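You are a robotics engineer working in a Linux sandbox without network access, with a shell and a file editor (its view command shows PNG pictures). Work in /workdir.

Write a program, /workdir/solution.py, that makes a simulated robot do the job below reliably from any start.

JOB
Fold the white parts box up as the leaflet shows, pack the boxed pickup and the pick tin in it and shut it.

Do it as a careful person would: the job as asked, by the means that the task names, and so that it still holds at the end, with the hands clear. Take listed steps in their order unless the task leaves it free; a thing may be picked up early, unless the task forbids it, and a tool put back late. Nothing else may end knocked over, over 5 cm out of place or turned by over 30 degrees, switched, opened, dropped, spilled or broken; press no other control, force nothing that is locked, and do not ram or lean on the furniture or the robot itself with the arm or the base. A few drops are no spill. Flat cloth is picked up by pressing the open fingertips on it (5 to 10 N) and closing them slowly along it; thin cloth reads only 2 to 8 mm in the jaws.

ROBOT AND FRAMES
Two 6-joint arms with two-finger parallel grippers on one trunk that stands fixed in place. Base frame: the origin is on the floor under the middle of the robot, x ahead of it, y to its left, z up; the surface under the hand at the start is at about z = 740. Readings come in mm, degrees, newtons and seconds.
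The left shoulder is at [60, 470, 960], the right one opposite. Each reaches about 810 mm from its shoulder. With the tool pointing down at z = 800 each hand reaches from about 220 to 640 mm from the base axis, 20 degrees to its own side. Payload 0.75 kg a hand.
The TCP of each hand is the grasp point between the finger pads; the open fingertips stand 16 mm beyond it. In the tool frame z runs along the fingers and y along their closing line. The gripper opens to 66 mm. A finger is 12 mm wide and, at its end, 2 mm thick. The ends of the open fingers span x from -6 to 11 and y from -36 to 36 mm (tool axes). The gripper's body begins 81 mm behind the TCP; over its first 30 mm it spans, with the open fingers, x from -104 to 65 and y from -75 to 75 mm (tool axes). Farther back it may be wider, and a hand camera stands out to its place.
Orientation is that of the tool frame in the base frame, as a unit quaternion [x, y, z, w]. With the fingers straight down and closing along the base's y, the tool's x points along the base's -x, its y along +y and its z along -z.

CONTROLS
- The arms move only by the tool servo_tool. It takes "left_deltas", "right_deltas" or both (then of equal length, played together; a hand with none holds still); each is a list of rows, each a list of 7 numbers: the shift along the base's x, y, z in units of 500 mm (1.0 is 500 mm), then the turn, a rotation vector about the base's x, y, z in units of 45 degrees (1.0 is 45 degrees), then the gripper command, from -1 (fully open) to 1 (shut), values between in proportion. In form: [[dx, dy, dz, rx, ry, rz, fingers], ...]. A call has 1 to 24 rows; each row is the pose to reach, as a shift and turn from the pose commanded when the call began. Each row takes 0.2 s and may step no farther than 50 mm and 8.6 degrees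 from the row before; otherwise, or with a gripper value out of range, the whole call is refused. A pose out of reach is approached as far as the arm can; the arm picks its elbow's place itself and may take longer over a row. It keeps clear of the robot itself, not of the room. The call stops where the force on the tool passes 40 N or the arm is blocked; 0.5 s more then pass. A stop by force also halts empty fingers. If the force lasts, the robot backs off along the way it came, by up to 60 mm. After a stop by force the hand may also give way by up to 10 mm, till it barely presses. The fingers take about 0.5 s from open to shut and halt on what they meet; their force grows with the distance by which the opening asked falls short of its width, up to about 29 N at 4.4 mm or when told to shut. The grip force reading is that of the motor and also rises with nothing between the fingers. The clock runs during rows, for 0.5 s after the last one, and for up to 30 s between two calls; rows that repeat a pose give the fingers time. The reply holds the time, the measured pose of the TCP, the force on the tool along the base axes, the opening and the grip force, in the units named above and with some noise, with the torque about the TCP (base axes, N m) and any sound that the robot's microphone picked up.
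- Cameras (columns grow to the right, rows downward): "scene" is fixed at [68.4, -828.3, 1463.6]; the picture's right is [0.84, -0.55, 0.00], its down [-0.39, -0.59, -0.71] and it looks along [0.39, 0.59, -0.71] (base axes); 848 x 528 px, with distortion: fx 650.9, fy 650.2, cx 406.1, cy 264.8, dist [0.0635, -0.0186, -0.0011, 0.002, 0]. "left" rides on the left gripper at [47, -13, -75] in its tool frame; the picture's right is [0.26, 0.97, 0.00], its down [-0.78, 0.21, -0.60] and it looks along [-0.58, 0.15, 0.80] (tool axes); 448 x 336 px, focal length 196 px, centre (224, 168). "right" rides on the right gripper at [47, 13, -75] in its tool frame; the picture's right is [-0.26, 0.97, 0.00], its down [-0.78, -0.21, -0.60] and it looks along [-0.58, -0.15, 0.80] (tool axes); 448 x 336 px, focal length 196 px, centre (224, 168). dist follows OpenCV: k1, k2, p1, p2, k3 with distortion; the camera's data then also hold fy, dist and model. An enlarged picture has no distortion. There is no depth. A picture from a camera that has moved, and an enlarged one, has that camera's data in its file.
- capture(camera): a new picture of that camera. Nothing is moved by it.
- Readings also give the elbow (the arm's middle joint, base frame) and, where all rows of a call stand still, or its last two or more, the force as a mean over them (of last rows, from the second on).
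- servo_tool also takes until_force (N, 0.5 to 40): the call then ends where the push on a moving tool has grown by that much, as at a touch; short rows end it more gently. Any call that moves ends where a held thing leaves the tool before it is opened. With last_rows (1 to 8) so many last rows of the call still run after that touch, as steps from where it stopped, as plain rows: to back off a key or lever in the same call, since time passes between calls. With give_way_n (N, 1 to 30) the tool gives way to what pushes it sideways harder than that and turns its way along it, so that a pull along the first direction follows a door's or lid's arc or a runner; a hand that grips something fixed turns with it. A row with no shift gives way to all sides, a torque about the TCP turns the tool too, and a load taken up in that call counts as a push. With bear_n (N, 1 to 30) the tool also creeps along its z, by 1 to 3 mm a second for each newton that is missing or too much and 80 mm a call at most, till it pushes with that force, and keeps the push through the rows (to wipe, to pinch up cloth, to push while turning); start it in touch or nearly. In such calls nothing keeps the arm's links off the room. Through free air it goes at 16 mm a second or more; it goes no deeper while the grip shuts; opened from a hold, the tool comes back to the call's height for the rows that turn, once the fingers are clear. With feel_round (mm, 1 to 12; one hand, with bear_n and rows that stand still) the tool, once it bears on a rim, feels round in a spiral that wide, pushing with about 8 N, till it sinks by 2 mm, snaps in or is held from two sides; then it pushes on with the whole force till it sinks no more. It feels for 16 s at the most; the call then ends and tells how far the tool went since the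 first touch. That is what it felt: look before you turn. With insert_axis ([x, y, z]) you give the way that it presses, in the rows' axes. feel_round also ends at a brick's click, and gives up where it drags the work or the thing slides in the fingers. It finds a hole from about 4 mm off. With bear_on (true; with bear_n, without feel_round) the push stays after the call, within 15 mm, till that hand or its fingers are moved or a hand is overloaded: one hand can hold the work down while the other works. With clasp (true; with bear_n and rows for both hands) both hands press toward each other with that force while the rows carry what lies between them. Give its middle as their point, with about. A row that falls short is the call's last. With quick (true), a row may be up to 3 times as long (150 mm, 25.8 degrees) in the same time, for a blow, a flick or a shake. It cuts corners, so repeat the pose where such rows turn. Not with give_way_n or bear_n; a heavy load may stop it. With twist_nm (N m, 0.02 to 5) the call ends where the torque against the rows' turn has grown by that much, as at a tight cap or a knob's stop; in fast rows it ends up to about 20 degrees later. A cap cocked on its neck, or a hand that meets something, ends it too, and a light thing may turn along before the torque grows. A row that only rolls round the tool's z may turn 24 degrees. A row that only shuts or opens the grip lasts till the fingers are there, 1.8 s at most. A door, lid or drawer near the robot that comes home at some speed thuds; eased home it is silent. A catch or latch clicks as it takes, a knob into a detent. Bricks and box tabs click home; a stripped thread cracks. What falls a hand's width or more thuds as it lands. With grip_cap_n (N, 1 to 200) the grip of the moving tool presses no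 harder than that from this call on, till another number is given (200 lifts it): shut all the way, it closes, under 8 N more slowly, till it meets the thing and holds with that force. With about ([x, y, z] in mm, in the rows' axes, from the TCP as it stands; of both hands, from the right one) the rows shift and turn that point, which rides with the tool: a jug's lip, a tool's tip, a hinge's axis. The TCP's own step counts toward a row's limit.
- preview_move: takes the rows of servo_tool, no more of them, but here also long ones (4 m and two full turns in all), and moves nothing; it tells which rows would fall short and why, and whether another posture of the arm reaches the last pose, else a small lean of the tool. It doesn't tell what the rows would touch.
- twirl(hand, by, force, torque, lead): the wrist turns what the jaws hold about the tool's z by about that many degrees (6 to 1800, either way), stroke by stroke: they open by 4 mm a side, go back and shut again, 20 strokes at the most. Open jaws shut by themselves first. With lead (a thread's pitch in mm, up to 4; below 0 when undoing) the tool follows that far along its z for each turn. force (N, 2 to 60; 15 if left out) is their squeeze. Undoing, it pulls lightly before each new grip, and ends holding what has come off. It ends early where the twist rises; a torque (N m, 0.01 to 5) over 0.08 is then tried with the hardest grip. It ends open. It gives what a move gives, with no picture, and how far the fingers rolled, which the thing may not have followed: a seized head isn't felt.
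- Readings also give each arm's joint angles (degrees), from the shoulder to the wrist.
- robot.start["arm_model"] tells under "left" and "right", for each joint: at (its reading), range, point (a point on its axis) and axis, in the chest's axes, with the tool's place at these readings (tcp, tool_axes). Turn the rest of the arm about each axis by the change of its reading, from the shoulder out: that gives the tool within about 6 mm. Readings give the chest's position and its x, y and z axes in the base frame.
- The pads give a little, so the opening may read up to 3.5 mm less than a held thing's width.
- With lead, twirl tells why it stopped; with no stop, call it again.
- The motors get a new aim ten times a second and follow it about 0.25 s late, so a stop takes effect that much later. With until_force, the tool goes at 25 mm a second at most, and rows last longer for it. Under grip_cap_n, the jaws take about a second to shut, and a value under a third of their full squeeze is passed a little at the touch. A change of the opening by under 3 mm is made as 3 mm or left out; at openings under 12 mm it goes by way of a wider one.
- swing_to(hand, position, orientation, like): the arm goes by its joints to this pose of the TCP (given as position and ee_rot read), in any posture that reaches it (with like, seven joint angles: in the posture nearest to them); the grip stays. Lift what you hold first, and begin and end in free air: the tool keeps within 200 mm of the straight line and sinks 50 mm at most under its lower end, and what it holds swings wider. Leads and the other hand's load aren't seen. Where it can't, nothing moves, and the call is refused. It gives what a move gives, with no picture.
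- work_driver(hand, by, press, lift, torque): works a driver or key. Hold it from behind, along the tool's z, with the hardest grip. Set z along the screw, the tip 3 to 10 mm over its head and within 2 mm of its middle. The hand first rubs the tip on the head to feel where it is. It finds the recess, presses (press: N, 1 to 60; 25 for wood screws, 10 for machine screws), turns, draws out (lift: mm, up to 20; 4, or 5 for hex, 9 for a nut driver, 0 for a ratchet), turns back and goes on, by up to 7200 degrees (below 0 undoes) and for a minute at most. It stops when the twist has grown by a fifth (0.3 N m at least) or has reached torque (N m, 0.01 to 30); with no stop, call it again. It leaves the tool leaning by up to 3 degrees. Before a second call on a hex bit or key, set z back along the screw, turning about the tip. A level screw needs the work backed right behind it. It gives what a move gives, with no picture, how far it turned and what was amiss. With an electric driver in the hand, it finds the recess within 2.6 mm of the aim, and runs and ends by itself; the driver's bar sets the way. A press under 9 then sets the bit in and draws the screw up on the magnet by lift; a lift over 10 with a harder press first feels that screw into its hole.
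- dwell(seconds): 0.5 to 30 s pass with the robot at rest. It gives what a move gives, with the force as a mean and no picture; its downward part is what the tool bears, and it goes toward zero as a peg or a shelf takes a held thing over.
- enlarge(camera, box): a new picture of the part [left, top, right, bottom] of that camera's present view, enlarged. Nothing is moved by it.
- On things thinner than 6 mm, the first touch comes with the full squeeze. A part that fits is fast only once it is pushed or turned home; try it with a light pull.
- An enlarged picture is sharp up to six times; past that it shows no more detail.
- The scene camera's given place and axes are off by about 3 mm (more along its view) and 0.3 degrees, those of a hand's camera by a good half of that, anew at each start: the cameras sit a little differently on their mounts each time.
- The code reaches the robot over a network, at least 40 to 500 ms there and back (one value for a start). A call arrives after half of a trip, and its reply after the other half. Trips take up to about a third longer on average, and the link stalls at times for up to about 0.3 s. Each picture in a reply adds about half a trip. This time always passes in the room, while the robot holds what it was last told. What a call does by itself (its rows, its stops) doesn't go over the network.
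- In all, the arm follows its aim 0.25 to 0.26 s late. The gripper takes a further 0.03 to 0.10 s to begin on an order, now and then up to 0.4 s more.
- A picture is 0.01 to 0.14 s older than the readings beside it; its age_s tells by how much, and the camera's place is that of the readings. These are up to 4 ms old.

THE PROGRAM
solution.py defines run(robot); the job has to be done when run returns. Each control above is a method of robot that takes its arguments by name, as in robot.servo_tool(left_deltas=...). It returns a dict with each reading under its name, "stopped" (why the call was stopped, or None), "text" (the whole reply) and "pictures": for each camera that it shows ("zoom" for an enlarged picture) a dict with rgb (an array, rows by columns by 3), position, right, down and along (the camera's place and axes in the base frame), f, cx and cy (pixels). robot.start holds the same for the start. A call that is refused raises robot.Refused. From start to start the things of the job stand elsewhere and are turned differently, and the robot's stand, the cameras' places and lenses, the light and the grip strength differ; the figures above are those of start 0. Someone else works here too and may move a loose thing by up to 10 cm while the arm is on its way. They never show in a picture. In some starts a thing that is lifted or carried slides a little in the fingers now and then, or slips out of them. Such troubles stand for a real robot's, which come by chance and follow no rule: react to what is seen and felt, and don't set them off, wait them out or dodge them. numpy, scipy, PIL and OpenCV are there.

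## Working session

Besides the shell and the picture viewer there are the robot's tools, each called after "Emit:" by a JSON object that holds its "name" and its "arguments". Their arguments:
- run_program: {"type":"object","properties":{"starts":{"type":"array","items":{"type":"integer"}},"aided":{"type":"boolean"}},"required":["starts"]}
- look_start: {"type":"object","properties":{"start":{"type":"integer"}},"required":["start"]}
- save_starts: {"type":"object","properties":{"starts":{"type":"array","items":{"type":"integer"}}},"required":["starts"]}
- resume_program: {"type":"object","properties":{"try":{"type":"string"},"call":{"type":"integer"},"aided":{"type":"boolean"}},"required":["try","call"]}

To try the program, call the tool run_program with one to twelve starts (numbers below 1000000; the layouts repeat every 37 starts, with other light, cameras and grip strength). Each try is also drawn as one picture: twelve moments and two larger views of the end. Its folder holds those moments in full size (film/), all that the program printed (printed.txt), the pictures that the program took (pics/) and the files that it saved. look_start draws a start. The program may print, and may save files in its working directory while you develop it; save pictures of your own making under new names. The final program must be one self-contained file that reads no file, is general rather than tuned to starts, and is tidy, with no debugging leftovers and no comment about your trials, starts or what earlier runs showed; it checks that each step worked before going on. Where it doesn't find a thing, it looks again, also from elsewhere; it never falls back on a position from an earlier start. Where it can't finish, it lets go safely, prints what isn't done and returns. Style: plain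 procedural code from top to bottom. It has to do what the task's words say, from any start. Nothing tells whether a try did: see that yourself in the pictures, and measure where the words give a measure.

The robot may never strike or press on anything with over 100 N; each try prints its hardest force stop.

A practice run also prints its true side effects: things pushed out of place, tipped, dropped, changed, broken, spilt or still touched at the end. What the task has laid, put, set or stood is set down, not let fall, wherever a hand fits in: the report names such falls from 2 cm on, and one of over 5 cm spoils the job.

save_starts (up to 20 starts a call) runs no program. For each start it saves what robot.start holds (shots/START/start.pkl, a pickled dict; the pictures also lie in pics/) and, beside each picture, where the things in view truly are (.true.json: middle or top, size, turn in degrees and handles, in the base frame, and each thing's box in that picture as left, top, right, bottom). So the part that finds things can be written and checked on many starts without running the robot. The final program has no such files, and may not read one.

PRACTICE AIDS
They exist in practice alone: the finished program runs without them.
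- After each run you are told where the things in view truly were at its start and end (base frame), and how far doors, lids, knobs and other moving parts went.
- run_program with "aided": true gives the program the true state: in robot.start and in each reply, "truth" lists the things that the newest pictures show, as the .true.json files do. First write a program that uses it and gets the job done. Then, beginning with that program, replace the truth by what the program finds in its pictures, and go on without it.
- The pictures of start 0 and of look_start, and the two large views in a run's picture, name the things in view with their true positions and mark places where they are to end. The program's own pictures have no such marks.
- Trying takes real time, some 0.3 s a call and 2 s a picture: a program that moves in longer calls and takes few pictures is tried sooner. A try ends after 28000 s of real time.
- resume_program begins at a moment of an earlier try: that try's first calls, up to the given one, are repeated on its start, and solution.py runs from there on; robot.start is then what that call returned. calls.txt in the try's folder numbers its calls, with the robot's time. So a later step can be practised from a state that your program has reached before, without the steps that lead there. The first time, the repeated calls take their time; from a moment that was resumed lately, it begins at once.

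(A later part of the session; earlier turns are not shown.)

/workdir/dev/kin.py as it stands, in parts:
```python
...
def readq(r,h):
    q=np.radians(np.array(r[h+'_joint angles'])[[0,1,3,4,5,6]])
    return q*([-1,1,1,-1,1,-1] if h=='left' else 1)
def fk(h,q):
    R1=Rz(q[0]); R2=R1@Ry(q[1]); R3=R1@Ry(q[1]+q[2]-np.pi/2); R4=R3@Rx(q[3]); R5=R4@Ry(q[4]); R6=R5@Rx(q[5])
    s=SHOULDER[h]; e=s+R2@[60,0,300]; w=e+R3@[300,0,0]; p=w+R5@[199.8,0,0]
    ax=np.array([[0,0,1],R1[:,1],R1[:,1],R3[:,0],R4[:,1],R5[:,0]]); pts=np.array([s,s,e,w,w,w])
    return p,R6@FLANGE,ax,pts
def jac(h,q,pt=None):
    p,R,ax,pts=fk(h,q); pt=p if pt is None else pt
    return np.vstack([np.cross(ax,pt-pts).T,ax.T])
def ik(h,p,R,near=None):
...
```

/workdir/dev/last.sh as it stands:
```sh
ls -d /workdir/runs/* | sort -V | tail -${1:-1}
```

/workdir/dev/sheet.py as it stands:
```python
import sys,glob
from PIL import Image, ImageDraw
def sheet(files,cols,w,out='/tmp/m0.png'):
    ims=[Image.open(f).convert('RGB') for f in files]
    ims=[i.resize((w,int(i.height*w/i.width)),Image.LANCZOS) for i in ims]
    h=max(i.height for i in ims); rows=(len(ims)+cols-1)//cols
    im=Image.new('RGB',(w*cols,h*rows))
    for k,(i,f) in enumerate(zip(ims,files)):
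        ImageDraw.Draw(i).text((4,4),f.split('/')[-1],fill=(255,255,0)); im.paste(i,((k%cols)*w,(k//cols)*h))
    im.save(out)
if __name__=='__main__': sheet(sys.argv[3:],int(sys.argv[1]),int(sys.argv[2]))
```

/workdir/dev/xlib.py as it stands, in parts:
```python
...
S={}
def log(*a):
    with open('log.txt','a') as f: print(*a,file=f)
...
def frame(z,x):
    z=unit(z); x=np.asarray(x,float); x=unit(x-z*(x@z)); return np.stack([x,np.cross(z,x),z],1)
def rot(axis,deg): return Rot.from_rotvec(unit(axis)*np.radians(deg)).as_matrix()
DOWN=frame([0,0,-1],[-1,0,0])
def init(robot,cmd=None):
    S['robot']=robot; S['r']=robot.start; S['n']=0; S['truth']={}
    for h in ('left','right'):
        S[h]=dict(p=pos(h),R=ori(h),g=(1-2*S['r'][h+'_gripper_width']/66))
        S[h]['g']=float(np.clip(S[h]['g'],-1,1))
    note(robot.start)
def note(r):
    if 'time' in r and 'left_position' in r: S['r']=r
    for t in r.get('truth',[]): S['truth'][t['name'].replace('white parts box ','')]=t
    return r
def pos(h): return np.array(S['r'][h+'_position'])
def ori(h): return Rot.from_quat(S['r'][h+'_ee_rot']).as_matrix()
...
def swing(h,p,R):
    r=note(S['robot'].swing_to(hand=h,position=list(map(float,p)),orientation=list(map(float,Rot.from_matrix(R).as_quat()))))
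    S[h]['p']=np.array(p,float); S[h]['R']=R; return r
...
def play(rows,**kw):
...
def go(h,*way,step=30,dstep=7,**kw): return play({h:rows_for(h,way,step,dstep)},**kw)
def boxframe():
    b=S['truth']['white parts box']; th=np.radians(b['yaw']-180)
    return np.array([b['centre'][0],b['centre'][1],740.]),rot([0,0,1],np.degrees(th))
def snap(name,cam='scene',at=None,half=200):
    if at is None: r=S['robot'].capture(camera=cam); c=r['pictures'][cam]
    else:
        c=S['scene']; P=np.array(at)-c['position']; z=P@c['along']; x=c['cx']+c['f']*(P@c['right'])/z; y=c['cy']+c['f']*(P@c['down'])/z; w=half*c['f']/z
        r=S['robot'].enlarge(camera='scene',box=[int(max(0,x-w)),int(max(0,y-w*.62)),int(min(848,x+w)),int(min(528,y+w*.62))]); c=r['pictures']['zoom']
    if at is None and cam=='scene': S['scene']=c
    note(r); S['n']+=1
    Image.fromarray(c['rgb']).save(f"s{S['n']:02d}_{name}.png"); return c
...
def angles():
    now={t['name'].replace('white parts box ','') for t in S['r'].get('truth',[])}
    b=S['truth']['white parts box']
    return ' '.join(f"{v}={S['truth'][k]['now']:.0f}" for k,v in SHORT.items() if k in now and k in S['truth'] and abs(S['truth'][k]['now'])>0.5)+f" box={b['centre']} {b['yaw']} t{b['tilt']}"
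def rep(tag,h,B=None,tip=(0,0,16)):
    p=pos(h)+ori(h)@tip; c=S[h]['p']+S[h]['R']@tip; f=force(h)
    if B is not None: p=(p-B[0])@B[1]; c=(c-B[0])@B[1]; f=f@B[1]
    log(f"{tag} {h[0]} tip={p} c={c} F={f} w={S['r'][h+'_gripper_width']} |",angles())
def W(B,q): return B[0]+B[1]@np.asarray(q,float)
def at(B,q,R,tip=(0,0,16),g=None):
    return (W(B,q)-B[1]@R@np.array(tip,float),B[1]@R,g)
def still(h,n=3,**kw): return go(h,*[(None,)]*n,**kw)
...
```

```bash
cd /workdir; d=$(sh dev/last.sh); cat > /tmp/a.py <<'E'
import sys,pickle; sys.path.insert(0,'/workdir/dev')
from kin import *
from scipy.optimize import least_squares
np.set_printoptions(precision=2,suppress=True,linewidth=200)
D=pickle.load(open(sys.argv[1]+'/D.pkl','rb'))
X=[]
for d in D:
    h=d['h']; r=d['r']; q=ik(h,np.array(r[h+'_position']),Rot.from_quat(r[h+'_ee_rot']).as_matrix()); qc=ik(h,d['p'],d['R'])
    J=jac(h,q); J[:3]/=1000
    X.append((h,q-qc,J,np.r_[r[h+'_mean force'],r[h+'_torque']],d['tag']))
def res(x):
    out=[]
    for h,e,J,Wr,t in X:
        off=x[6:12] if h=='left' else x[12:18]
        tau=x[:6]*(e-np.radians(off)); Wt=np.diag([1,1,1,x[18],x[18],x[18]])
        A=(J.T@Wt); w=Wt@np.linalg.solve(A.T@A+x[19]**2*np.eye(6),A.T@tau)
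        out.append((w-Wr)*[1,1,1,10,10,10])
    return np.concatenate(out)
x0=np.r_[60,265,227,10,37,10,np.zeros(12),0.02,0.05]
s=least_squares(res,x0,loss='soft_l1')
print(s.x[:6],s.x[6:12],s.x[12:18],s.x[18:]*100); print(np.std(res(s.x).reshape(-1,6),0))
E
python3 /tmp/a.py $d
```

```text
[ 76.69 157.25 333.6   53.86 221.28  38.52] [-0.25  1.19  0.48  1.37  0.2  -1.41] [ 0.17  1.15  0.25 -0.35  0.18  0.46] [ 6.35 17.95]
[ 5.    2.02  2.92  2.56 11.34  0.52]
```

```bash
cd /workdir; cat dev/kin.py >> dev/xlib.py; cat >> dev/xlib.py <<'E'
KP=np.array([64,240,227,20,37,10.]); SAG=np.radians([0,1.15,.45,0,0,0]); FR=np.radians([.25,.85,.58,.3,.35,.3])
def qnow(h): return ik(h,pos(h),ori(h),readq(S['r'],h))
def cmd_for(h,q,F,tip,sgn=None):
    p,R,_,_=fk(h,q); J=jac(h,q,p+R@tip)[:3]/1000; tau=J.T@np.asarray(F,float)
    if sgn is None: sgn=np.clip(tau/KP/FR,-1,1)
    p,R,_,_=fk(h,q-SAG+tau/KP+FR*sgn); return p,R
def path(h,B,pts,R,tip,Fs,g=None,step=3,**kw):
    qp=qnow(h); rows=[]; sg=np.zeros(6); prev=(pos(h)+ori(h)@tip-B[0])@B[1]; Fp=np.array(S[h].get('F',[0,0,0.]))
    for i,(pt,F) in enumerate(zip(pts,Fs)):
        pt=np.array(pt,float); F=np.array(F,float); n=int(max(1,np.ceil(np.linalg.norm(pt-prev)/step)))
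        for k in range(1,n+1):
            p,Rw,_=at(B,prev+(pt-prev)*k/n,R,tip); q=ik(h,p,Rw,qp); sg=np.clip(sg+(q-qp)/np.radians(.15),-1,1); qp=q
            rows.append((*cmd_for(h,q,B[1]@(Fp+(F-Fp)*k/n),tip,sg),S[h]['g'] if g is None else g))
        prev=pt; Fp=F
    S[h]['F']=Fp
    return play({h:rows+[rows[-1]]*2},**kw)
def hold(h,B,q,R,n=20):
    tip=np.array([0,0,16.])
    go(h,at(B,[q[0],q[1],20],R,g=1)); still(h,2); go(h,at(B,[q[0],q[1],-12],R),step=4,until_force=4); rep('touch',h,B)
    go(h,cmd_for(h,qnow(h),[0,0,-n],tip),step=4); still(h); rep('hold',h,B)
def table(h,B,q,R,tip,g):
    go(h,at(B,[q[0],q[1],20],R,tip,g=g)); still(h,2); go(h,at(B,[q[0],q[1],-12],R,tip),step=4,until_force=4); rep('touch',h,B,tip)
    go(h,cmd_for(h,qnow(h),[0,0,-4],tip),step=4); still(h); rep('table',h,B,tip); S[h]['F']=[0,0,-4]
    return ((pos(h)+ori(h)@tip)-B[0])[2]
E
cat > /tmp/e.py <<'E'
def run(robot):
    init(robot); S['scene']=robot.start['pictures']['scene']
    swing('right',[300,-450,950],DOWN); swing('left',[300,400,950],DOWN); snap('0')
    B=boxframe()
    RL=rot([1,0,0],-30)@DOWN
    p,R,_=at(B,[10,50,80],RL); swing('left',p,R)
    hold('left',B,[10,50],RL,22)
    RR=rot([1,0,0],0)@rot([0,1,0],-10)@frame([0,0,-1],[0,1,0])
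    tip=np.array([2.5,33*np.sign(-RR[0,1]),16])
    p,R,_=at(B,[-150,-55,60],RR,tip); swing('right',p,R)
    z0=table('right',B,[-150,-55],RR,tip,-1)
    for u in [-146,-142,-138]:
        path('right',B,[[u,-55,z0]],RR,tip,[[1,0,-2]]); rep(f'u{u}','right',B,tip)
    path('right',B,[[-137,-55,z0]],RR,tip,[[8,0,-1]]); rep(f'push','right',B,tip)
    snap('edge','right')
    for a in [3,6,10,15,20,30,45,60]:
        r=50 if a<25 else 48; c,s=np.cos(np.radians(a)),np.sin(np.radians(a))
        path('right',B,[[-86.5-r*c,-55,z0+r*s]],RR,tip,[[8*c+2*s,0,2*c-8*s]]); rep(f'a{a}','right',B,tip)
    snap('up','right')
    snap('up',at=W(B,[-100,-50,0]),half=250)
    for u in [-100,-90,-105,-120,-90,-80,-100,-110,-80,-70,-90,-100,-70,-60,-80,-100]:
        path('right',B,[[u,-55,35]],RR,tip,[[0,0,0]],step=5); rep(f'u{u}','right',B,tip)
    snap('end',at=W(B,[-100,-50,0]),half=250)
    for t in [2,10,30]:
        note(robot.dwell(seconds=t)); rep('dwell','right',B)
E
cat dev/xlib.py /tmp/e.py > solution.py
```

```text
(no output)
```

Emit:
{"name": "run_program", "arguments": {"starts": [12], "aided": true}}

```text
start 12: the program ran to its end; ended at 127 s after 50 calls; force stops 0; side effects: po box is still touched; picture: runs/008_start12/film.png
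truly, at the start (base frame, mm): white parts box middle [425.0, -79.0, 741.0], turned -175.0 degrees; boxed pickup middle [501.0, 188.0, 750.0], turned -14.0 degrees; white parts box inside top [425.0, -81.0, 743.0], turned -175.0 degrees; pick tin middle [392.0, 169.0, 749.0], turned -171.0 degrees; white parts box right side middle [313.0, -88.0, 741.0], turned to -0.0 degrees (shut 90.0, open 0.0); white parts box right back ear middle [321.0, -194.0, 741.0], turned to 0.0 degrees (shut 90.0, open 0.0); white parts box back wall middle [433.0, -186.0, 741.0], turned to -0.0 degrees (shut 90.0, open 0.0); white parts box right front ear middle [304.0, 20.0, 741.0], turned to -0.0 degrees (shut 90.0, open 0.0); white parts box front wall middle [416.0, 28.0, 741.0], turned to -0.0 degrees (shut 90.0, open 0.0); white parts box right lid wing middle [340.0, -299.0, 741.0], turned to 0.0 degrees (shut 90.0, open 0.0); white parts box inner wall middle [412.0, 85.0, 741.0], turned to -0.0 degrees (shut 90.0, open 0.0); white parts box wall top middle [414.0, 57.0, 741.0], turned to -0.0 degrees (shut 90.0, open 0.0); white parts box lid middle [441.0, -287.0, 741.0], turned to 0.0 degrees (shut 90.0, open 0.0); white parts box left side middle [536.0, -70.0, 741.0], turned to 0.0 degrees (shut 90.0, open 0.0); white parts box left back ear middle [545.0, -176.0, 741.0], turned to 0.0 degrees (shut 90.0, open 0.0); green power lead middle [390.0, 421.0, 743.0]
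truly, at the end (base frame, mm): white parts box middle [420.0, -72.0, 741.0], turned -176.0 degrees; boxed pickup middle [501.0, 188.0, 750.0], turned -14.0 degrees; white parts box inside top [420.0, -74.0, 743.0], turned -176.0 degrees; pick tin middle [392.0, 169.0, 749.0], turned -171.0 degrees; white parts box front wall middle [412.0, 35.0, 742.0], turned to 0.0 degrees (shut 90.0, open 0.0); white parts box wall top middle [410.0, 64.0, 742.0], turned to -0.0 degrees (shut 90.0, open 0.0); white parts box right back ear middle [316.0, -187.0, 742.0], turned to -0.0 degrees (shut 90.0, open 0.0); white parts box right side middle [308.0, -81.0, 742.0], turned to 0.0 degrees (shut 90.0, open 0.0); white parts box back wall middle [428.0, -179.0, 741.0], turned to -0.0 degrees (shut 90.0, open 0.0); white parts box inner wall middle [408.0, 92.0, 742.0], turned to -0.0 degrees (shut 90.0, open 0.0); white parts box left front ear middle [524.0, 43.0, 742.0], turned to 0.1 degrees (shut 90.0, open 0.0); white parts box left side middle [532.0, -64.0, 742.0], turned to 0.2 degrees (shut 90.0, open 0.0); white parts box right front ear middle [300.0, 27.0, 742.0], turned to 0.0 degrees (shut 90.0, open 0.0); white parts box right lid wing middle [334.0, -292.0, 742.0], turned to 0.0 degrees (shut 90.0, open 0.0); white parts box lid middle [435.0, -281.0, 741.0], turned to 0.0 degrees (shut 90.0, open 0.0); white parts box left back ear middle [540.0, -170.0, 742.0], turned to 0.0 degrees (shut 90.0, open 0.0)
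truly, parts that move: white parts box right side turns from 90 (shut) to 0 (open) degrees: -0 at the start, -0 to 0.1 on the way, 0 at the end; white parts box right back ear turns from 90 (shut) to 0 (open) degrees: 0 at the start, 0 to 0 on the way, -0 at the end; white parts box back wall turns from 90 (shut) to 0 (open) degrees: -0 at the start, -0 to -0 on the way, -0 at the end; white parts box right front ear turns from 90 (shut) to 0 (open) degrees: -0 at the start, -0 to -0 on the way, 0 at the end; white parts box front wall turns from 90 (shut) to 0 (open) degrees: -0 at the start, -0 to 0.1 on the way, 0 at the end; white parts box right lid wing turns from 90 (shut) to 0 (open) degrees: 0 at the start, 0 to 0 on the way, 0 at the end; white parts box inner wall turns from 90 (shut) to 0 (open) degrees: -0 at the start, -0 to -0 on the way, -0 at the end; white parts box wall top turns from 90 (shut) to 0 (open) degrees: -0 at the start, -0 to -0 on the way, -0 at the end
```

```bash
cd /workdir; d=$(sh dev/last.sh); cut -c1-220 $d/log.txt; python3 dev/sheet.py 2 600 $d/s0[2-9]*.png
```

```text
touch l tip=[ 6.3 52.9  0.6] c=[10.  50.   0.6] F=[ 1.4 -2.2  2.3] w=0.0 |  box=[425.0, -80.0, 741.0] -176.0 t0
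hold l tip=[ 2.3 62.4  0.7] c=[-11.   83.7 -46. ] F=[ 5.6 -9.4 22.1] w=0.0 |  box=[420.0, -72.0, 741.0] -176.0 t0
touch r tip=[-150.6  -56.2    2.8] c=[-150.   -55.     2.7] F=[-1.  -0.7  5.8] w=66.0 |  box=[420.0, -72.0, 741.0] -176.0 t0
table r tip=[-150.9  -56.3    3. ] c=[-149.4  -54.7    5.8] F=[ 0.5  0.7 -1.3] w=66.0 |  box=[420.0, -72.0, 741.0] -176.0 t0
u-146 r tip=[-139.5  -53.1    7.7] c=[-137.3  -51.6    7.5] F=[-1.6 -1.6  0.3] w=66.0 |  box=[420.0, -72.0, 741.0] -176.0 t0
u-142 r tip=[-139.1  -52.9    7.1] c=[-140.3  -54.7    3.5] F=[0.4 0.5 1.3] w=66.0 |  box=[420.0, -72.0, 741.0] -176.0 t0
u-138 r tip=[-132.3  -52.6    8.5] c=[-130.7  -52.4    6.1] F=[-1.4 -1.6  1.8] w=66.0 |  box=[420.0, -72.0, 741.0] -176.0 t0
push r tip=[-116.   -56.6   11.3] c=[-115.7  -58.7    8.2] F=[0.7 0.6 1.1] w=66.0 |  box=[420.0, -72.0, 741.0] -176.0 t0
a3 r tip=[-111.   -55.4   18.6] c=[-109.4  -53.1   25.5] F=[ 3.   3.3 -2.3] w=66.0 |  box=[420.0, -72.0, 741.0] -176.0 t0
a6 r tip=[-110.2  -55.8   21.1] c=[-109.2  -53.5   27.7] F=[ 2.6  2.6 -2.5] w=66.0 |  box=[420.0, -72.0, 741.0] -176.0 t0
a10 r tip=[-110.3  -56.2   24.5] c=[-108.8  -54.1   30.7] F=[ 2.9  3.1 -2.1] w=66.0 |  box=[420.0, -72.0, 741.0] -176.0 t0
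a15 r tip=[-109.9  -58.    27.5] c=[-108.1  -54.8   34.4] F=[ 2.7  2.7 -2.2] w=66.0 |  box=[420.0, -72.0, 741.0] -176.0 t0
a20 r tip=[-107.8  -57.4   31.3] c=[-107.2  -55.5   37.8] F=[ 2.9  3.2 -2.2] w=66.0 |  box=[420.0, -72.0, 741.0] -176.0 t0
a30 r tip=[-104.4  -58.1   36.6] c=[-103.   -56.7   43.4] F=[ 3.1  3.  -2.2] w=66.0 |  box=[420.0, -72.0, 741.0] -176.0 t0
a45 r tip=[-99.5 -59.1  44.7] c=[-98.5 -57.9  51. ] F=[ 2.8  3.1 -1.9] w=66.0 |  box=[420.0, -72.0, 741.0] -176.0 t0
a60 r tip=[-94.6 -59.   49.5] c=[-93.4 -58.3  56.3] F=[ 3.   3.  -2.2] w=66.0 |  box=[420.0, -72.0, 741.0] -176.0 t0
u-100 r tip=[-98.  -51.8  40.7] c=[-99.9 -53.   36.8] F=[ 0.1 -0.4  1.1] w=66.0 |  box=[420.0, -72.0, 741.0] -176.0 t0
u-90 r tip=[-83.9 -49.2  43.1] c=[-82.5 -49.   41.6] F=[-1.7 -1.6  0.8] w=66.0 |  box=[420.0, -72.0, 741.0] -176.0 t0
u-105 r tip=[-102.9  -50.9   41.7] c=[-101.3  -49.2   49.4] F=[ 3.2  3.2 -1.9] w=66.0 |  box=[420.0, -72.0, 741.0] -176.0 t0
u-120 r tip=[-117.6  -50.6   42.7] c=[-116.5  -49.1   49. ] F=[ 2.9  3.3 -2.1] w=66.0 |  box=[420.0, -72.0, 741.0] -176.0 t0
u-90 r tip=[-86.3 -51.4  42.5] c=[-84.1 -51.1  41.5] F=[-2.8 -2.6  0.5] w=66.0 |  box=[420.0, -72.0, 741.0] -176.0 t0
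u-80 r tip=[-75.7 -50.6  42.6] c=[-72.2 -49.4  41.7] F=[-2.5 -2.3  0.9] w=66.0 |  box=[420.0, -72.0, 741.0] -176.0 t0
u-100 r tip=[-97.6 -50.8  42.6] c=[-96.3 -49.3  49.5] F=[ 3.   3.2 -2.1] w=66.0 |  box=[420.0, -72.0, 741.0] -176.0 t0
u-110 r tip=[-107.4  -50.8   42.9] c=[-106.4  -49.2   49.2] F=[ 3.   3.1 -1.6] w=66.0 |  box=[420.0, -72.0, 741.0] -176.0 t0
u-80 r tip=[-77.2 -51.1  41.4] c=[-74.1 -51.2  41.5] F=[-2.6 -2.5  0.8] w=66.0 |  box=[420.0, -72.0, 741.0] -176.0 t0
u-70 r tip=[-66.2 -50.1  41.9] c=[-62.4 -49.4  41.8] F=[-1.9 -1.8  1.1] w=66.0 |  box=[420.0, -72.0, 741.0] -176.0 t0
u-90 r tip=[-87.1 -51.3  42.1] c=[-86.2 -49.3  49.7] F=[ 3.5  3.4 -2.2] w=66.0 |  box=[420.0, -72.0, 741.0] -176.0 t0
u-100 r tip=[-98.1 -51.2  41.9] c=[-96.3 -49.3  49.5] F=[ 3.2  3.3 -2.1] w=66.0 |  box=[420.0, -72.0, 741.0] -176.0 t0
u-70 r tip=[-67.  -51.6  42.5] c=[-64.1 -51.4  41.6] F=[-3.  -2.5  0.5] w=66.0 |  box=[420.0, -72.0, 741.0] -176.0 t0
u-60 r tip=[-56.3 -50.8  42.5] c=[-52.3 -49.6  41.9] F=[-2.7 -2.3  1. ] w=66.0 |  box=[420.0, -72.0, 741.0] -176.0 t0
u-80 r tip=[-77.5 -51.   41.8] c=[-76.1 -49.4  50. ] F=[ 3.6  3.1 -2. ] w=66.0 |  box=[420.0, -72.0, 741.0] -176.0 t0
u-100 r tip=[-97.8 -50.8  41.9] c=[-96.3 -49.3  49.5] F=[ 3.4  3.4 -2. ] w=66.0 |  box=[420.0, -72.0, 741.0] -176.0 t0
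dwell r tip=[-65.5 -53.6  48.3] c=[-63.9 -51.8  56.1] F=[ 3.   2.9 -1.7] w=66.0 |  box=[420.0, -72.0, 741.0] -176.0 t0
dwell r tip=[-65.5 -53.5  49.5] c=[-63.9 -51.8  56.1] F=[ 2.3  2.2 -1.7] w=66.0 |  box=[420.0, -72.0, 741.0] -176.0 t0
dwell r tip=[-65.4 -52.7  52.5] c=[-63.9 -51.8  56.1] F=[ 1.1  1.  -1. ] w=66.0 |  box=[420.0, -72.0, 741.0] -176.0 t0
```

View /tmp/m0.png

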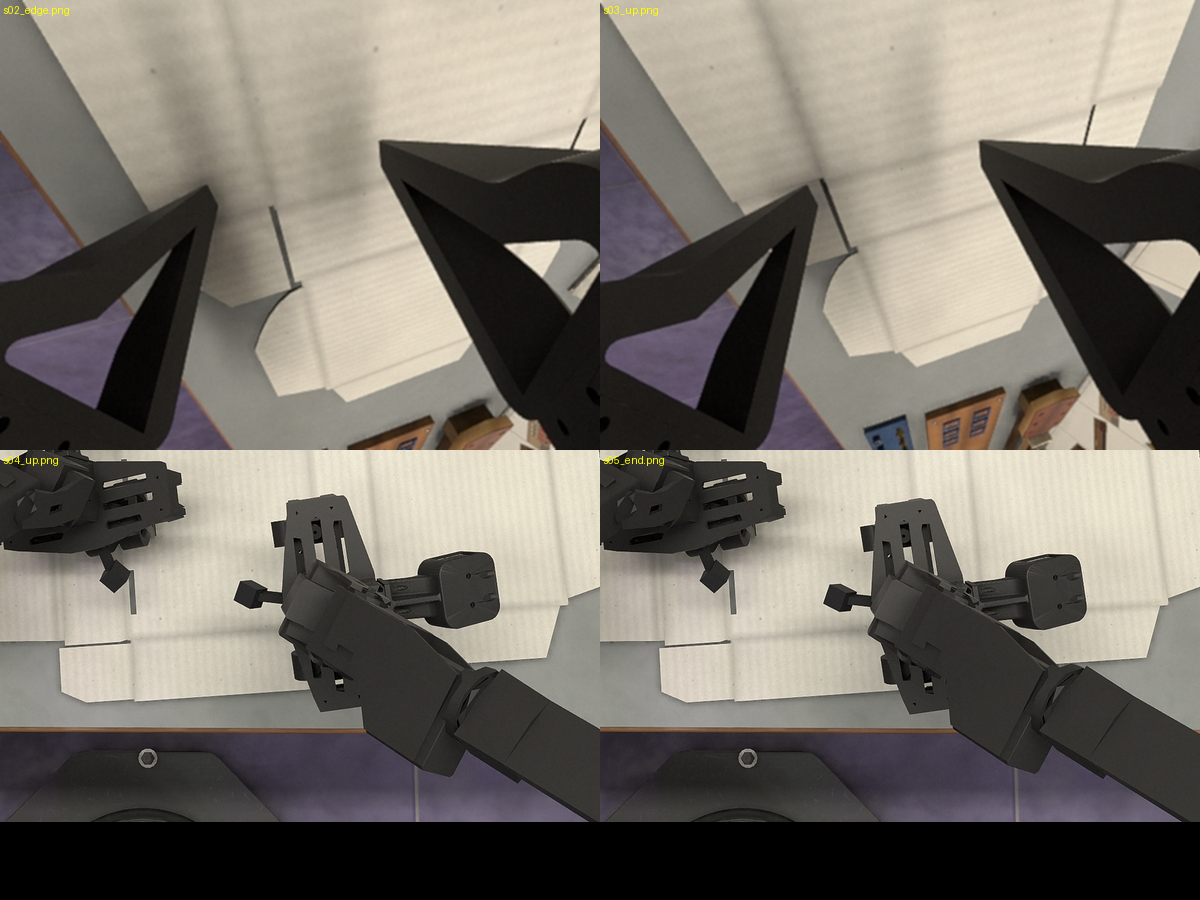

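```bash
cd /workdir; python3 - <<'E'
s=open('dev/xlib.py').read()
s=s[:s.index('KP=np.array')]
s+='''KP=np.array([64,240,227,20,37,10.]); FR=np.radians([.25,.85,.58,.3,.35,.3]); TIP=np.array([0,0,16.])
def qnow(h): return ik(h,pos(h),ori(h),readq(S['r'],h))
def cmd_for(h,q,F,tip,sgn=None):
    p,R,_,_=fk(h,q); J=jac(h,q,p+R@tip)[:3]/1000; tau=J.T@np.asarray(F,float)
    if sgn is None: sgn=np.clip(tau/KP/FR,-1,1)
    p,R,_,_=fk(h,q-S[h].get('bias',0)+tau/KP+FR*sgn); return p,R
def path(h,B,pts,R,tip=TIP,Fs=None,g=None,step=3,learn=False,**kw):
    qp=qnow(h); rows=[]; sg=S[h].get('sg',np.zeros(6)); prev=S[h].get('at'); Fp=np.array(S[h].get('F',[0,0,0.])); Rp=B[1].T@ori(h)
    prev=(pos(h)+ori(h)@tip-B[0])@B[1] if prev is None else (prev[0]+prev[1]@tip-B[0])@B[1]
    if S[h].get('at') is not None: qp=ik(h,*S[h]['at'],qp); Rp=B[1].T@S[h]['at'][1]
    for i,pt in enumerate(pts):
        Ri=R[i] if isinstance(R,list) else R; rv=Rot.from_matrix(Ri@Rp.T).as_rotvec()
        pt=np.array(pt,float); F=np.array(Fs[i] if Fs else [0,0,0],float); n=int(max(1,np.ceil(np.linalg.norm(pt-prev)/step),np.ceil(np.degrees(np.linalg.norm(rv))/5)))
        for k in range(1,n+1):
            p,Rw,_=at(B,prev+(pt-prev)*k/n,Rot.from_rotvec(rv*k/n).as_matrix()@Rp,tip); q=ik(h,p,Rw,qp); sg=np.clip(sg+(q-qp)/np.radians(.15),-1,1); qp=q
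            rows.append((*cmd_for(h,q,B[1]@(Fp+(F-Fp)*k/n),tip,sg),S[h]['g'] if g is None else g))
        prev=pt; Fp=F; Rp=Ri
    S[h].update(F=Fp,sg=sg,at=(p,Rw))
    r=play({h:rows+[rows[-1]]*(0 if 'until_force' in kw else 2)},**kw)
    if r['stopped']: S[h]['at']=None
    if learn: S[h]['bias']=S[h].get('bias',0)+qnow(h)-qp
    return r
def over(h,B,q,R,tip=TIP,g=None):
    p,Rw,_=at(B,q,R,tip); swing(h,p,Rw); S[h].update(at=None,F=[0,0,0],sg=np.zeros(6))
def table(h,B,q,R,tip=TIP,g=1):
    path(h,B,[[q[0],q[1],35]],R,tip,g=g,step=15,learn=True); path(h,B,[[q[0],q[1],14]],R,tip,step=10,learn=True); rep('above',h,B,tip); log('bias',np.degrees(S[h]['bias']).round(2).tolist())
    z0=14
    for z in [6,2,-2,-6,-10]:
        path(h,B,[[q[0],q[1],z]],R,tip); z0=((pos(h)+ori(h)@tip)-B[0])[2]
        if z0>z+2.5: break
    S[h]['at']=(pos(h),ori(h)); rep('table',h,B,tip)
    return z0
def hold(h,B,q,R,n=20):
    table(h,B,q,R); go(h,cmd_for(h,qnow(h),[0,0,-n],TIP),step=8); still(h); S[h]['at']=(pos(h),ori(h)); S[h]['F']=[0,0,-n]; rep('hold',h,B)
'''
open('dev/xlib.py','w').write(s)
E
cat > /tmp/e.py <<'E'
def run(robot):
    init(robot); S['scene']=robot.start['pictures']['scene']
    swing('right',[300,-450,950],DOWN); swing('left',[300,400,950],DOWN); snap('0')
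    log(robot.preview_move(right_deltas=[[0,0,0,0,0,0,1]])['text'])
    B=boxframe()
    RL=rot([1,0,0],-30)@DOWN
    over('left',B,[10,50,80],RL)
    hold('left',B,[10,50],RL,20)
    B=boxframe()
    RR=rot([1,0,0],0)@rot([0,1,0],-10)@frame([0,0,-1],[0,1,0])
    tip=np.array([2.5,33*np.sign(-RR[0,1]),16])
    over('right',B,[-150,-55,60],RR,tip)
    z0=table('right',B,[-150,-55],RR,tip,-1)
    for u in [-146,-142,-138]:
        path('right',B,[[u,-55,z0]],RR,tip,[[1,0,-2]]); rep(f'u{u}','right',B,tip)
    path('right',B,[[-137,-55,z0]],RR,tip,[[8,0,-1]]); rep(f'push','right',B,tip)
    snap('edge','right')
    for a in [3,6,10,15,20,30,45,60]:
        r=50 if a<25 else 48; c,s=np.cos(np.radians(a)),np.sin(np.radians(a))
        path('right',B,[[-86.5-r*c,-55,z0+r*s]],RR,tip,[[8*c+2*s,0,2*c-8*s]]); rep(f'a{a}','right',B,tip)
    snap('up','right')
    for u in [-100,-90,-120,-80,-110,-70,-100,-60,-100]:
        path('right',B,[[u,-55,35]],RR,tip,[[0,0,0]],step=5); rep(f'u{u}','right',B,tip)
    for t in [2,10,30]:
        note(robot.dwell(seconds=t)); rep('dwell','right',B)
E
cat dev/xlib.py /tmp/e.py > solution.py
```

```text
(no output)
```

Emit:
{"name": "run_program", "arguments": {"starts": [12], "aided": true}}

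```text
start 12: the program ran to its end; ended at 113 s after 45 calls; force stops 0; side effects: po box is still touched; picture: runs/009_start12/film.png
truly, at the start (base frame, mm): white parts box middle [425.0, -79.0, 741.0], turned -175.0 degrees; boxed pickup middle [501.0, 188.0, 750.0], turned -14.0 degrees; white parts box inside top [425.0, -81.0, 743.0], turned -175.0 degrees; pick tin middle [392.0, 169.0, 749.0], turned -171.0 degrees; white parts box right side middle [313.0, -88.0, 741.0], turned to -0.0 degrees (shut 90.0, open 0.0); white parts box right back ear middle [321.0, -194.0, 741.0], turned to 0.0 degrees (shut 90.0, open 0.0); white parts box back wall middle [433.0, -186.0, 741.0], turned to -0.0 degrees (shut 90.0, open 0.0); white parts box right front ear middle [304.0, 20.0, 741.0], turned to -0.0 degrees (shut 90.0, open 0.0); white parts box front wall middle [416.0, 28.0, 741.0], turned to -0.0 degrees (shut 90.0, open 0.0); white parts box right lid wing middle [340.0, -299.0, 741.0], turned to 0.0 degrees (shut 90.0, open 0.0); white parts box inner wall middle [412.0, 85.0, 741.0], turned to -0.0 degrees (shut 90.0, open 0.0); white parts box wall top middle [414.0, 57.0, 741.0], turned to -0.0 degrees (shut 90.0, open 0.0); white parts box lid middle [441.0, -287.0, 741.0], turned to 0.0 degrees (shut 90.0, open 0.0); white parts box left side middle [536.0, -70.0, 741.0], turned to 0.0 degrees (shut 90.0, open 0.0); white parts box left back ear middle [545.0, -176.0, 741.0], turned to 0.0 degrees (shut 90.0, open 0.0); green power lead middle [390.0, 421.0, 743.0]
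truly, at the end (base frame, mm): white parts box middle [430.0, -72.0, 741.0], turned -172.0 degrees; boxed pickup middle [501.0, 188.0, 750.0], turned -14.0 degrees; white parts box inside top [431.0, -74.0, 743.0], turned -172.0 degrees; pick tin middle [392.0, 169.0, 749.0], turned -171.0 degrees; white parts box front wall middle [416.0, 34.0, 742.0], turned to 0.1 degrees (shut 90.0, open 0.0); white parts box wall top middle [412.0, 63.0, 742.0], turned to -0.0 degrees (shut 90.0, open 0.0); white parts box right back ear middle [334.0, -193.0, 742.0], turned to 0.0 degrees (shut 90.0, open 0.0); white parts box right side middle [319.0, -87.0, 741.0], turned to 0.0 degrees (shut 90.0, open 0.0); white parts box inner wall middle [408.0, 91.0, 742.0], turned to -0.0 degrees (shut 90.0, open 0.0); white parts box back wall middle [445.0, -178.0, 741.0], turned to 0.0 degrees (shut 90.0, open 0.0); white parts box left front ear middle [527.0, 50.0, 742.0], turned to 0.1 degrees (shut 90.0, open 0.0); white parts box left side middle [541.0, -57.0, 742.0], turned to 0.1 degrees (shut 90.0, open 0.0); white parts box right front ear middle [305.0, 19.0, 742.0], turned to 0.0 degrees (shut 90.0, open 0.0); white parts box right lid wing middle [358.0, -296.0, 742.0], turned to 0.0 degrees (shut 90.0, open 0.0); white parts box lid middle [459.0, -279.0, 742.0], turned to -0.0 degrees (shut 90.0, open 0.0); white parts box left back ear middle [556.0, -163.0, 742.0], turned to 0.0 degrees (shut 90.0, open 0.0)
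truly, parts that move: white parts box right side turns from 90 (shut) to 0 (open) degrees: -0 at the start, -0 to 13 on the way, 0 at the end; white parts box right back ear turns from 90 (shut) to 0 (open) degrees: 0 at the start, 0 to 0.1 on the way, 0 at the end; white parts box back wall turns from 90 (shut) to 0 (open) degrees: -0 at the start, -0 to -0 on the way, 0 at the end; white parts box right front ear turns from 90 (shut) to 0 (open) degrees: -0 at the start, -0 to -0 on the way, 0 at the end; white parts box front wall turns from 90 (shut) to 0 (open) degrees: -0 at the start, -0 to 0.1 on the way, 0.1 at the end; white parts box right lid wing turns from 90 (shut) to 0 (open) degrees: 0 at the start, 0 to 0.1 on the way, 0 at the end; white parts box inner wall turns from 90 (shut) to 0 (open) degrees: -0 at the start, -0 to -0 on the way, -0 at the end; white parts box wall top turns from 90 (shut) to 0 (open) degrees: -0 at the start, -0 to -0 on the way, -0 at the end
```

```bash
cd /workdir; d=$(sh dev/last.sh); cut -c1-220 $d/log.txt; python3 dev/sheet.py 2 500 $d/s0[2-9]*.png
```

```text
every row is in reach
above l tip=[11.6 48.  16.7] c=[17.5 42.9 26.7] F=[-3.1  3.7  1.8] w=0.0 |  box=[425.0, -79.0, 741.0] -175.0 t0
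bias [-0.02, 1.24, 0.27, 0.04, -0.0, 0.24]
table l tip=[11.8 47.5  0.4] c=[16.2 44.5  4. ] F=[-3.5  5.4  7.1] w=0.0 |  box=[425.0, -80.0, 741.0] -176.0 t0
hold l tip=[11.5 48.8  0.3] c=[ -5.1  76.1 -43.1] F=[  6.5 -10.5  25.9] w=0.0 |  box=[425.0, -79.0, 741.0] -176.0 t0
above r tip=[-150.3  -53.9   14.3] c=[-149.8  -53.1   15.7] F=[0.2 0.4 1.3] w=66.0 |  box=[424.0, -78.0, 741.0] -176.0 t0
bias [0.17, 1.08, 0.53, -0.16, -0.25, 0.13]
table r tip=[-151.5  -55.1    2.5] c=[-149.5  -54.    -0.5] F=[-4.6 -4.6 17.1] w=66.0 |  box=[424.0, -78.0, 741.0] -176.0 t0
u-146 r tip=[-141.6  -57.2    2.6] c=[-136.7  -52.9    6.7] F=[-2.6 -3.   2.1] w=66.0 |  box=[424.0, -78.0, 741.0] -176.0 t0
u-142 r tip=[-140.8  -56.9    2.7] c=[-133.6  -53.1    6.7] F=[-5.3 -4.5  4.8] w=66.0 |  box=[424.0, -78.0, 741.0] -176.0 t0
u-138 r tip=[-140.7  -56.5    2.7] c=[-129.8  -52.9    6.7] F=[-7.9 -6.5  8.5] w=66.0 |  box=[424.0, -78.0, 741.0] -176.0 t0
push r tip=[-133.6  -58.2    2.5] c=[-108.8  -57.6   11.4] F=[-14.8  -5.5   5.6] w=66.0 |  box=[427.0, -75.0, 741.0] -174.0 t0
a3 r tip=[-129.8  -59.4    4.6] c=[-102.7  -52.    29. ] F=[-9.9 -3.6 -4. ] w=66.0 | Sn=2 box=[429.0, -74.0, 741.0] -173.0 t0
a6 r tip=[-128.6  -59.9    6.9] c=[-102.5  -52.5   31.3] F=[-9.7 -3.1 -4.9] w=66.0 | Sn=5 box=[430.0, -73.0, 741.0] -173.0 t0
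a10 r tip=[-127.4  -59.8   10.1] c=[-102.1  -53.1   34.3] F=[-9.4 -3.3 -5.1] w=66.0 | Sn=8 box=[431.0, -73.0, 741.0] -173.0 t0
a15 r tip=[-126.5  -59.9   14. ] c=[-101.5  -53.8   37.9] F=[-8.9 -2.3 -5.5] w=66.0 | Sn=13 box=[431.0, -73.0, 741.0] -172.0 t0
a20 r tip=[-107.4  -61.6   26. ] c=[-100.6  -54.5   41.5] F=[ 0.  0. -3.] w=66.0 |  box=[431.0, -73.0, 741.0] -172.0 t0
a30 r tip=[-104.7  -62.7   31.5] c=[-96.5 -55.8  47.1] F=[ 0.1  0.1 -3.3] w=66.0 |  box=[431.0, -73.0, 741.0] -172.0 t0
a45 r tip=[-99.9 -63.7  38.9] c=[-92.2 -57.1  54.9] F=[ 0.1  0.2 -2.8] w=66.0 |  box=[431.0, -73.0, 741.0] -172.0 t0
a60 r tip=[-93.5 -62.6  46.6] c=[-87.  -57.5  60.2] F=[-0.2 -0.5 -2. ] w=66.0 |  box=[431.0, -73.0, 741.0] -172.0 t0
u-100 r tip=[-96.1 -54.3  36.7] c=[-92.4 -49.8  41.3] F=[-2.5 -2.6  0.5] w=66.0 |  box=[431.0, -73.0, 741.0] -172.0 t0
u-90 r tip=[-88.3 -55.9  36.5] c=[-83.9 -52.1  41.2] F=[-2.4 -2.6  0.9] w=66.0 |  box=[431.0, -73.0, 741.0] -172.0 t0
u-120 r tip=[-120.1  -54.7   36.3] c=[-116.2  -50.2   48.8] F=[ 2.7  3.5 -2.1] w=66.0 |  box=[431.0, -73.0, 741.0] -172.0 t0
u-80 r tip=[-79.  -55.3  36.4] c=[-73.9 -52.3  41.3] F=[-2.6 -2.8  0.5] w=66.0 |  box=[431.0, -73.0, 741.0] -172.0 t0
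u-110 r tip=[-110.4  -54.7   36.4] c=[-106.1  -50.3   49. ] F=[ 2.4  2.4 -2.4] w=66.0 |  box=[431.0, -73.0, 741.0] -172.0 t0
u-70 r tip=[-69.5 -55.8  35.5] c=[-63.9 -52.5  41.4] F=[-2.7 -2.9  0.7] w=66.0 |  box=[431.0, -72.0, 741.0] -172.0 t0
u-100 r tip=[-100.7  -55.3   36.1] c=[-96.1 -50.3  49.3] F=[ 3.2  3.1 -2. ] w=66.0 |  box=[431.0, -72.0, 741.0] -172.0 t0
u-60 r tip=[-59.4 -55.2  35.8] c=[-53.9 -52.6  41.5] F=[-3.1 -2.6  0.3] w=66.0 |  box=[431.0, -72.0, 741.0] -172.0 t0
u-100 r tip=[-99.9 -54.6  36. ] c=[-96.1 -50.3  49.3] F=[ 3.4  3.3 -1.8] w=66.0 |  box=[431.0, -72.0, 741.0] -172.0 t0
dwell r tip=[-67.5 -57.3  42. ] c=[-63.7 -53.   55.7] F=[ 2.9  3.3 -2. ] w=66.0 |  box=[431.0, -72.0, 741.0] -172.0 t0
dwell r tip=[-67.6 -57.5  43.5] c=[-63.7 -53.   55.7] F=[ 2.2  2.2 -1.7] w=66.0 |  box=[431.0, -72.0, 741.0] -172.0 t0
dwell r tip=[-67.3 -56.6  46.1] c=[-63.7 -53.   55.7] F=[ 1.   1.  -1.1] w=66.0 |  box=[430.0, -72.0, 741.0] -172.0 t0
```

View /tmp/m0.png

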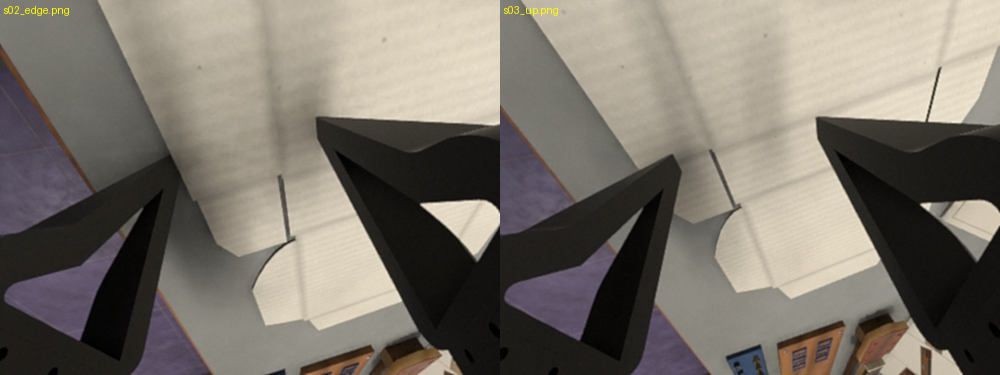

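```bash
cd /workdir
cat > /tmp/e.py <<'E'
def run(robot):
    init(robot); S['scene']=robot.start['pictures']['scene']
    swing('right',[300,-450,950],DOWN); swing('left',[300,400,950],DOWN); snap('0')
    B=boxframe()
    RL=rot([1,0,0],25)@DOWN
    over('right',B,[0,-20,80],RL)
    hold('right',B,[0,-20],RL,28)
    h='left'
    for al in [56,40,10]:
        B=boxframe()
        RR=rot([1,0,0],-al)@DOWN
        tip=np.array([2.5,33*np.sign(RR[1,1]),16])
        over(h,B,[0,202,60],RR,tip)
        z0=table(h,B,[0,202],RR,tip,-1)
        for v in [196,192,188,184,180]:
            path(h,B,[[0,v,z0]],RR,tip,[[0,-1,-3]]); rep(f'al{al} v{v}',h,B,tip)
        snap('edge',h)
        if al>10: path(h,B,[[0,202,z0+2],[0,202,40]],RR,tip,step=10)
    v0=((pos(h)+ori(h)@tip-B[0])@B[1])[1]; r=v0-81.6
    for a in [0,3,6,10,15,20,25,30,35,40,45]:
        c,s=np.cos(np.radians(a)),np.sin(np.radians(a))
        path(h,B,[[0,81.6+r*c,z0+r*s]],RR,tip,[[0,-7*c-1*s,1*c-7*s]]); rep(f'a{a}',h,B,tip)
    snap('up',h)
    path(h,B,[[0,200,70]],RR,tip,step=5); rep('off',h,B,tip)
    for t in [2,10,30]:
        note(robot.dwell(seconds=t)); rep('dwell',h,B)
E
sed -i "s/for k,v in SHORT.items() if k in now and k in S\['truth'\]/for k,v in SHORT.items() if k in now/" dev/xlib.py
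cat dev/xlib.py /tmp/e.py > solution.py
```

```text
(no output)
```

Emit:
{"name": "run_program", "arguments": {"starts": [4], "aided": true}}

```text
start 4: the program ran to its end; ended at 158 s after 64 calls; force stops 0; side effects: po box is still touched; picture: runs/010_start4/film.png
truly, at the start (base frame, mm): white parts box middle [328.0, -105.0, 741.0], turned 172.0 degrees; boxed pickup middle [554.0, 213.0, 750.0], turned -171.0 degrees; white parts box inside top [328.0, -107.0, 743.0], turned 172.0 degrees; pick tin middle [377.0, 276.0, 749.0], turned -58.0 degrees; white parts box inner wall middle [351.0, 58.0, 741.0], turned to -0.0 degrees (shut 90.0, open 0.0); white parts box left side middle [439.0, -121.0, 741.0], turned to 0.0 degrees (shut 90.0, open 0.0); white parts box front wall middle [343.0, 1.0, 741.0], turned to -0.0 degrees (shut 90.0, open 0.0); white parts box back wall middle [312.0, -212.0, 741.0], turned to -0.0 degrees (shut 90.0, open 0.0); green power plug middle [433.0, 388.0, 745.0], turned -90.0 degrees; white parts box right side middle [217.0, -89.0, 741.0], turned to -0.0 degrees (shut 90.0, open 0.0); white parts box wall top middle [347.0, 29.0, 741.0], turned to -0.0 degrees (shut 90.0, open 0.0); white parts box left front ear middle [454.0, -15.0, 741.0], turned to -0.0 degrees (shut 90.0, open 0.0); white parts box left back ear middle [423.0, -227.0, 741.0], turned to 0.0 degrees (shut 90.0, open 0.0); green power lead middle [340.0, 421.0, 743.0]; white parts box right front ear middle [232.0, 17.0, 741.0], turned to -0.0 degrees (shut 90.0, open 0.0); white parts box right back ear middle [202.0, -195.0, 741.0], turned to 0.0 degrees (shut 90.0, open 0.0)
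truly, at the end (base frame, mm): white parts box middle [329.0, -105.0, 741.0], turned 172.0 degrees; boxed pickup middle [554.0, 213.0, 750.0], turned -171.0 degrees; white parts box inside top [329.0, -106.0, 743.0], turned 172.0 degrees; pick tin middle [377.0, 276.0, 749.0], turned -58.0 degrees; white parts box back wall middle [313.0, -211.0, 741.0], turned to 0.1 degrees (shut 90.0, open 0.0); white parts box inner wall middle [353.0, 58.0, 744.0], turned to -1.5 degrees (shut 90.0, open 0.0); white parts box wall top middle [349.0, 30.0, 742.0], turned to 4.5 degrees (shut 90.0, open 0.0); white parts box left side middle [440.0, -121.0, 742.0], turned to 0.1 degrees (shut 90.0, open 0.0); white parts box front wall middle [345.0, 1.0, 742.0], turned to 0.3 degrees (shut 90.0, open 0.0); white parts box right side middle [218.0, -88.0, 742.0], turned to 0.1 degrees (shut 90.0, open 0.0); white parts box left back ear middle [424.0, -227.0, 742.0], turned to 0.1 degrees (shut 90.0, open 0.0); white parts box right back ear middle [202.0, -194.0, 742.0], turned to 0.1 degrees (shut 90.0, open 0.0); white parts box left front ear middle [456.0, -15.0, 742.0], turned to -0.0 degrees (shut 90.0, open 0.0); white parts box right front ear middle [234.0, 18.0, 742.0], turned to -0.0 degrees (shut 90.0, open 0.0); white parts box lid middle [298.0, -312.0, 742.0], turned to -0.1 degrees (shut 90.0, open 0.0); white parts box left lid wing middle [398.0, -330.0, 742.0], turned to -0.0 degrees (shut 90.0, open 0.0)
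truly, parts that move: white parts box inner wall turns from 90 (shut) to 0 (open) degrees: -0 at the start, -1.6 to 14.3 on the way, -1.5 at the end; white parts box left side turns from 90 (shut) to 0 (open) degrees: 0 at the start, 0 to 0.1 on the way, 0.1 at the end; white parts box front wall turns from 90 (shut) to 0 (open) degrees: -0 at the start, -0 to 10 on the way, 0.3 at the end; white parts box back wall turns from 90 (shut) to 0 (open) degrees: -0 at the start, -0 to 0.1 on the way, 0.1 at the end; white parts box right side turns from 90 (shut) to 0 (open) degrees: -0 at the start, -0 to 0.1 on the way, 0.1 at the end; white parts box wall top turns from 90 (shut) to 0 (open) degrees: -0 at the start, -0 to 21 on the way, 4.5 at the end; white parts box left front ear turns from 90 (shut) to 0 (open) degrees: -0 at the start, -0 to -0 on the way, -0 at the end; white parts box left back ear turns from 90 (shut) to 0 (open) degrees: 0 at the start, 0 to 0.1 on the way, 0.1 at the end
```

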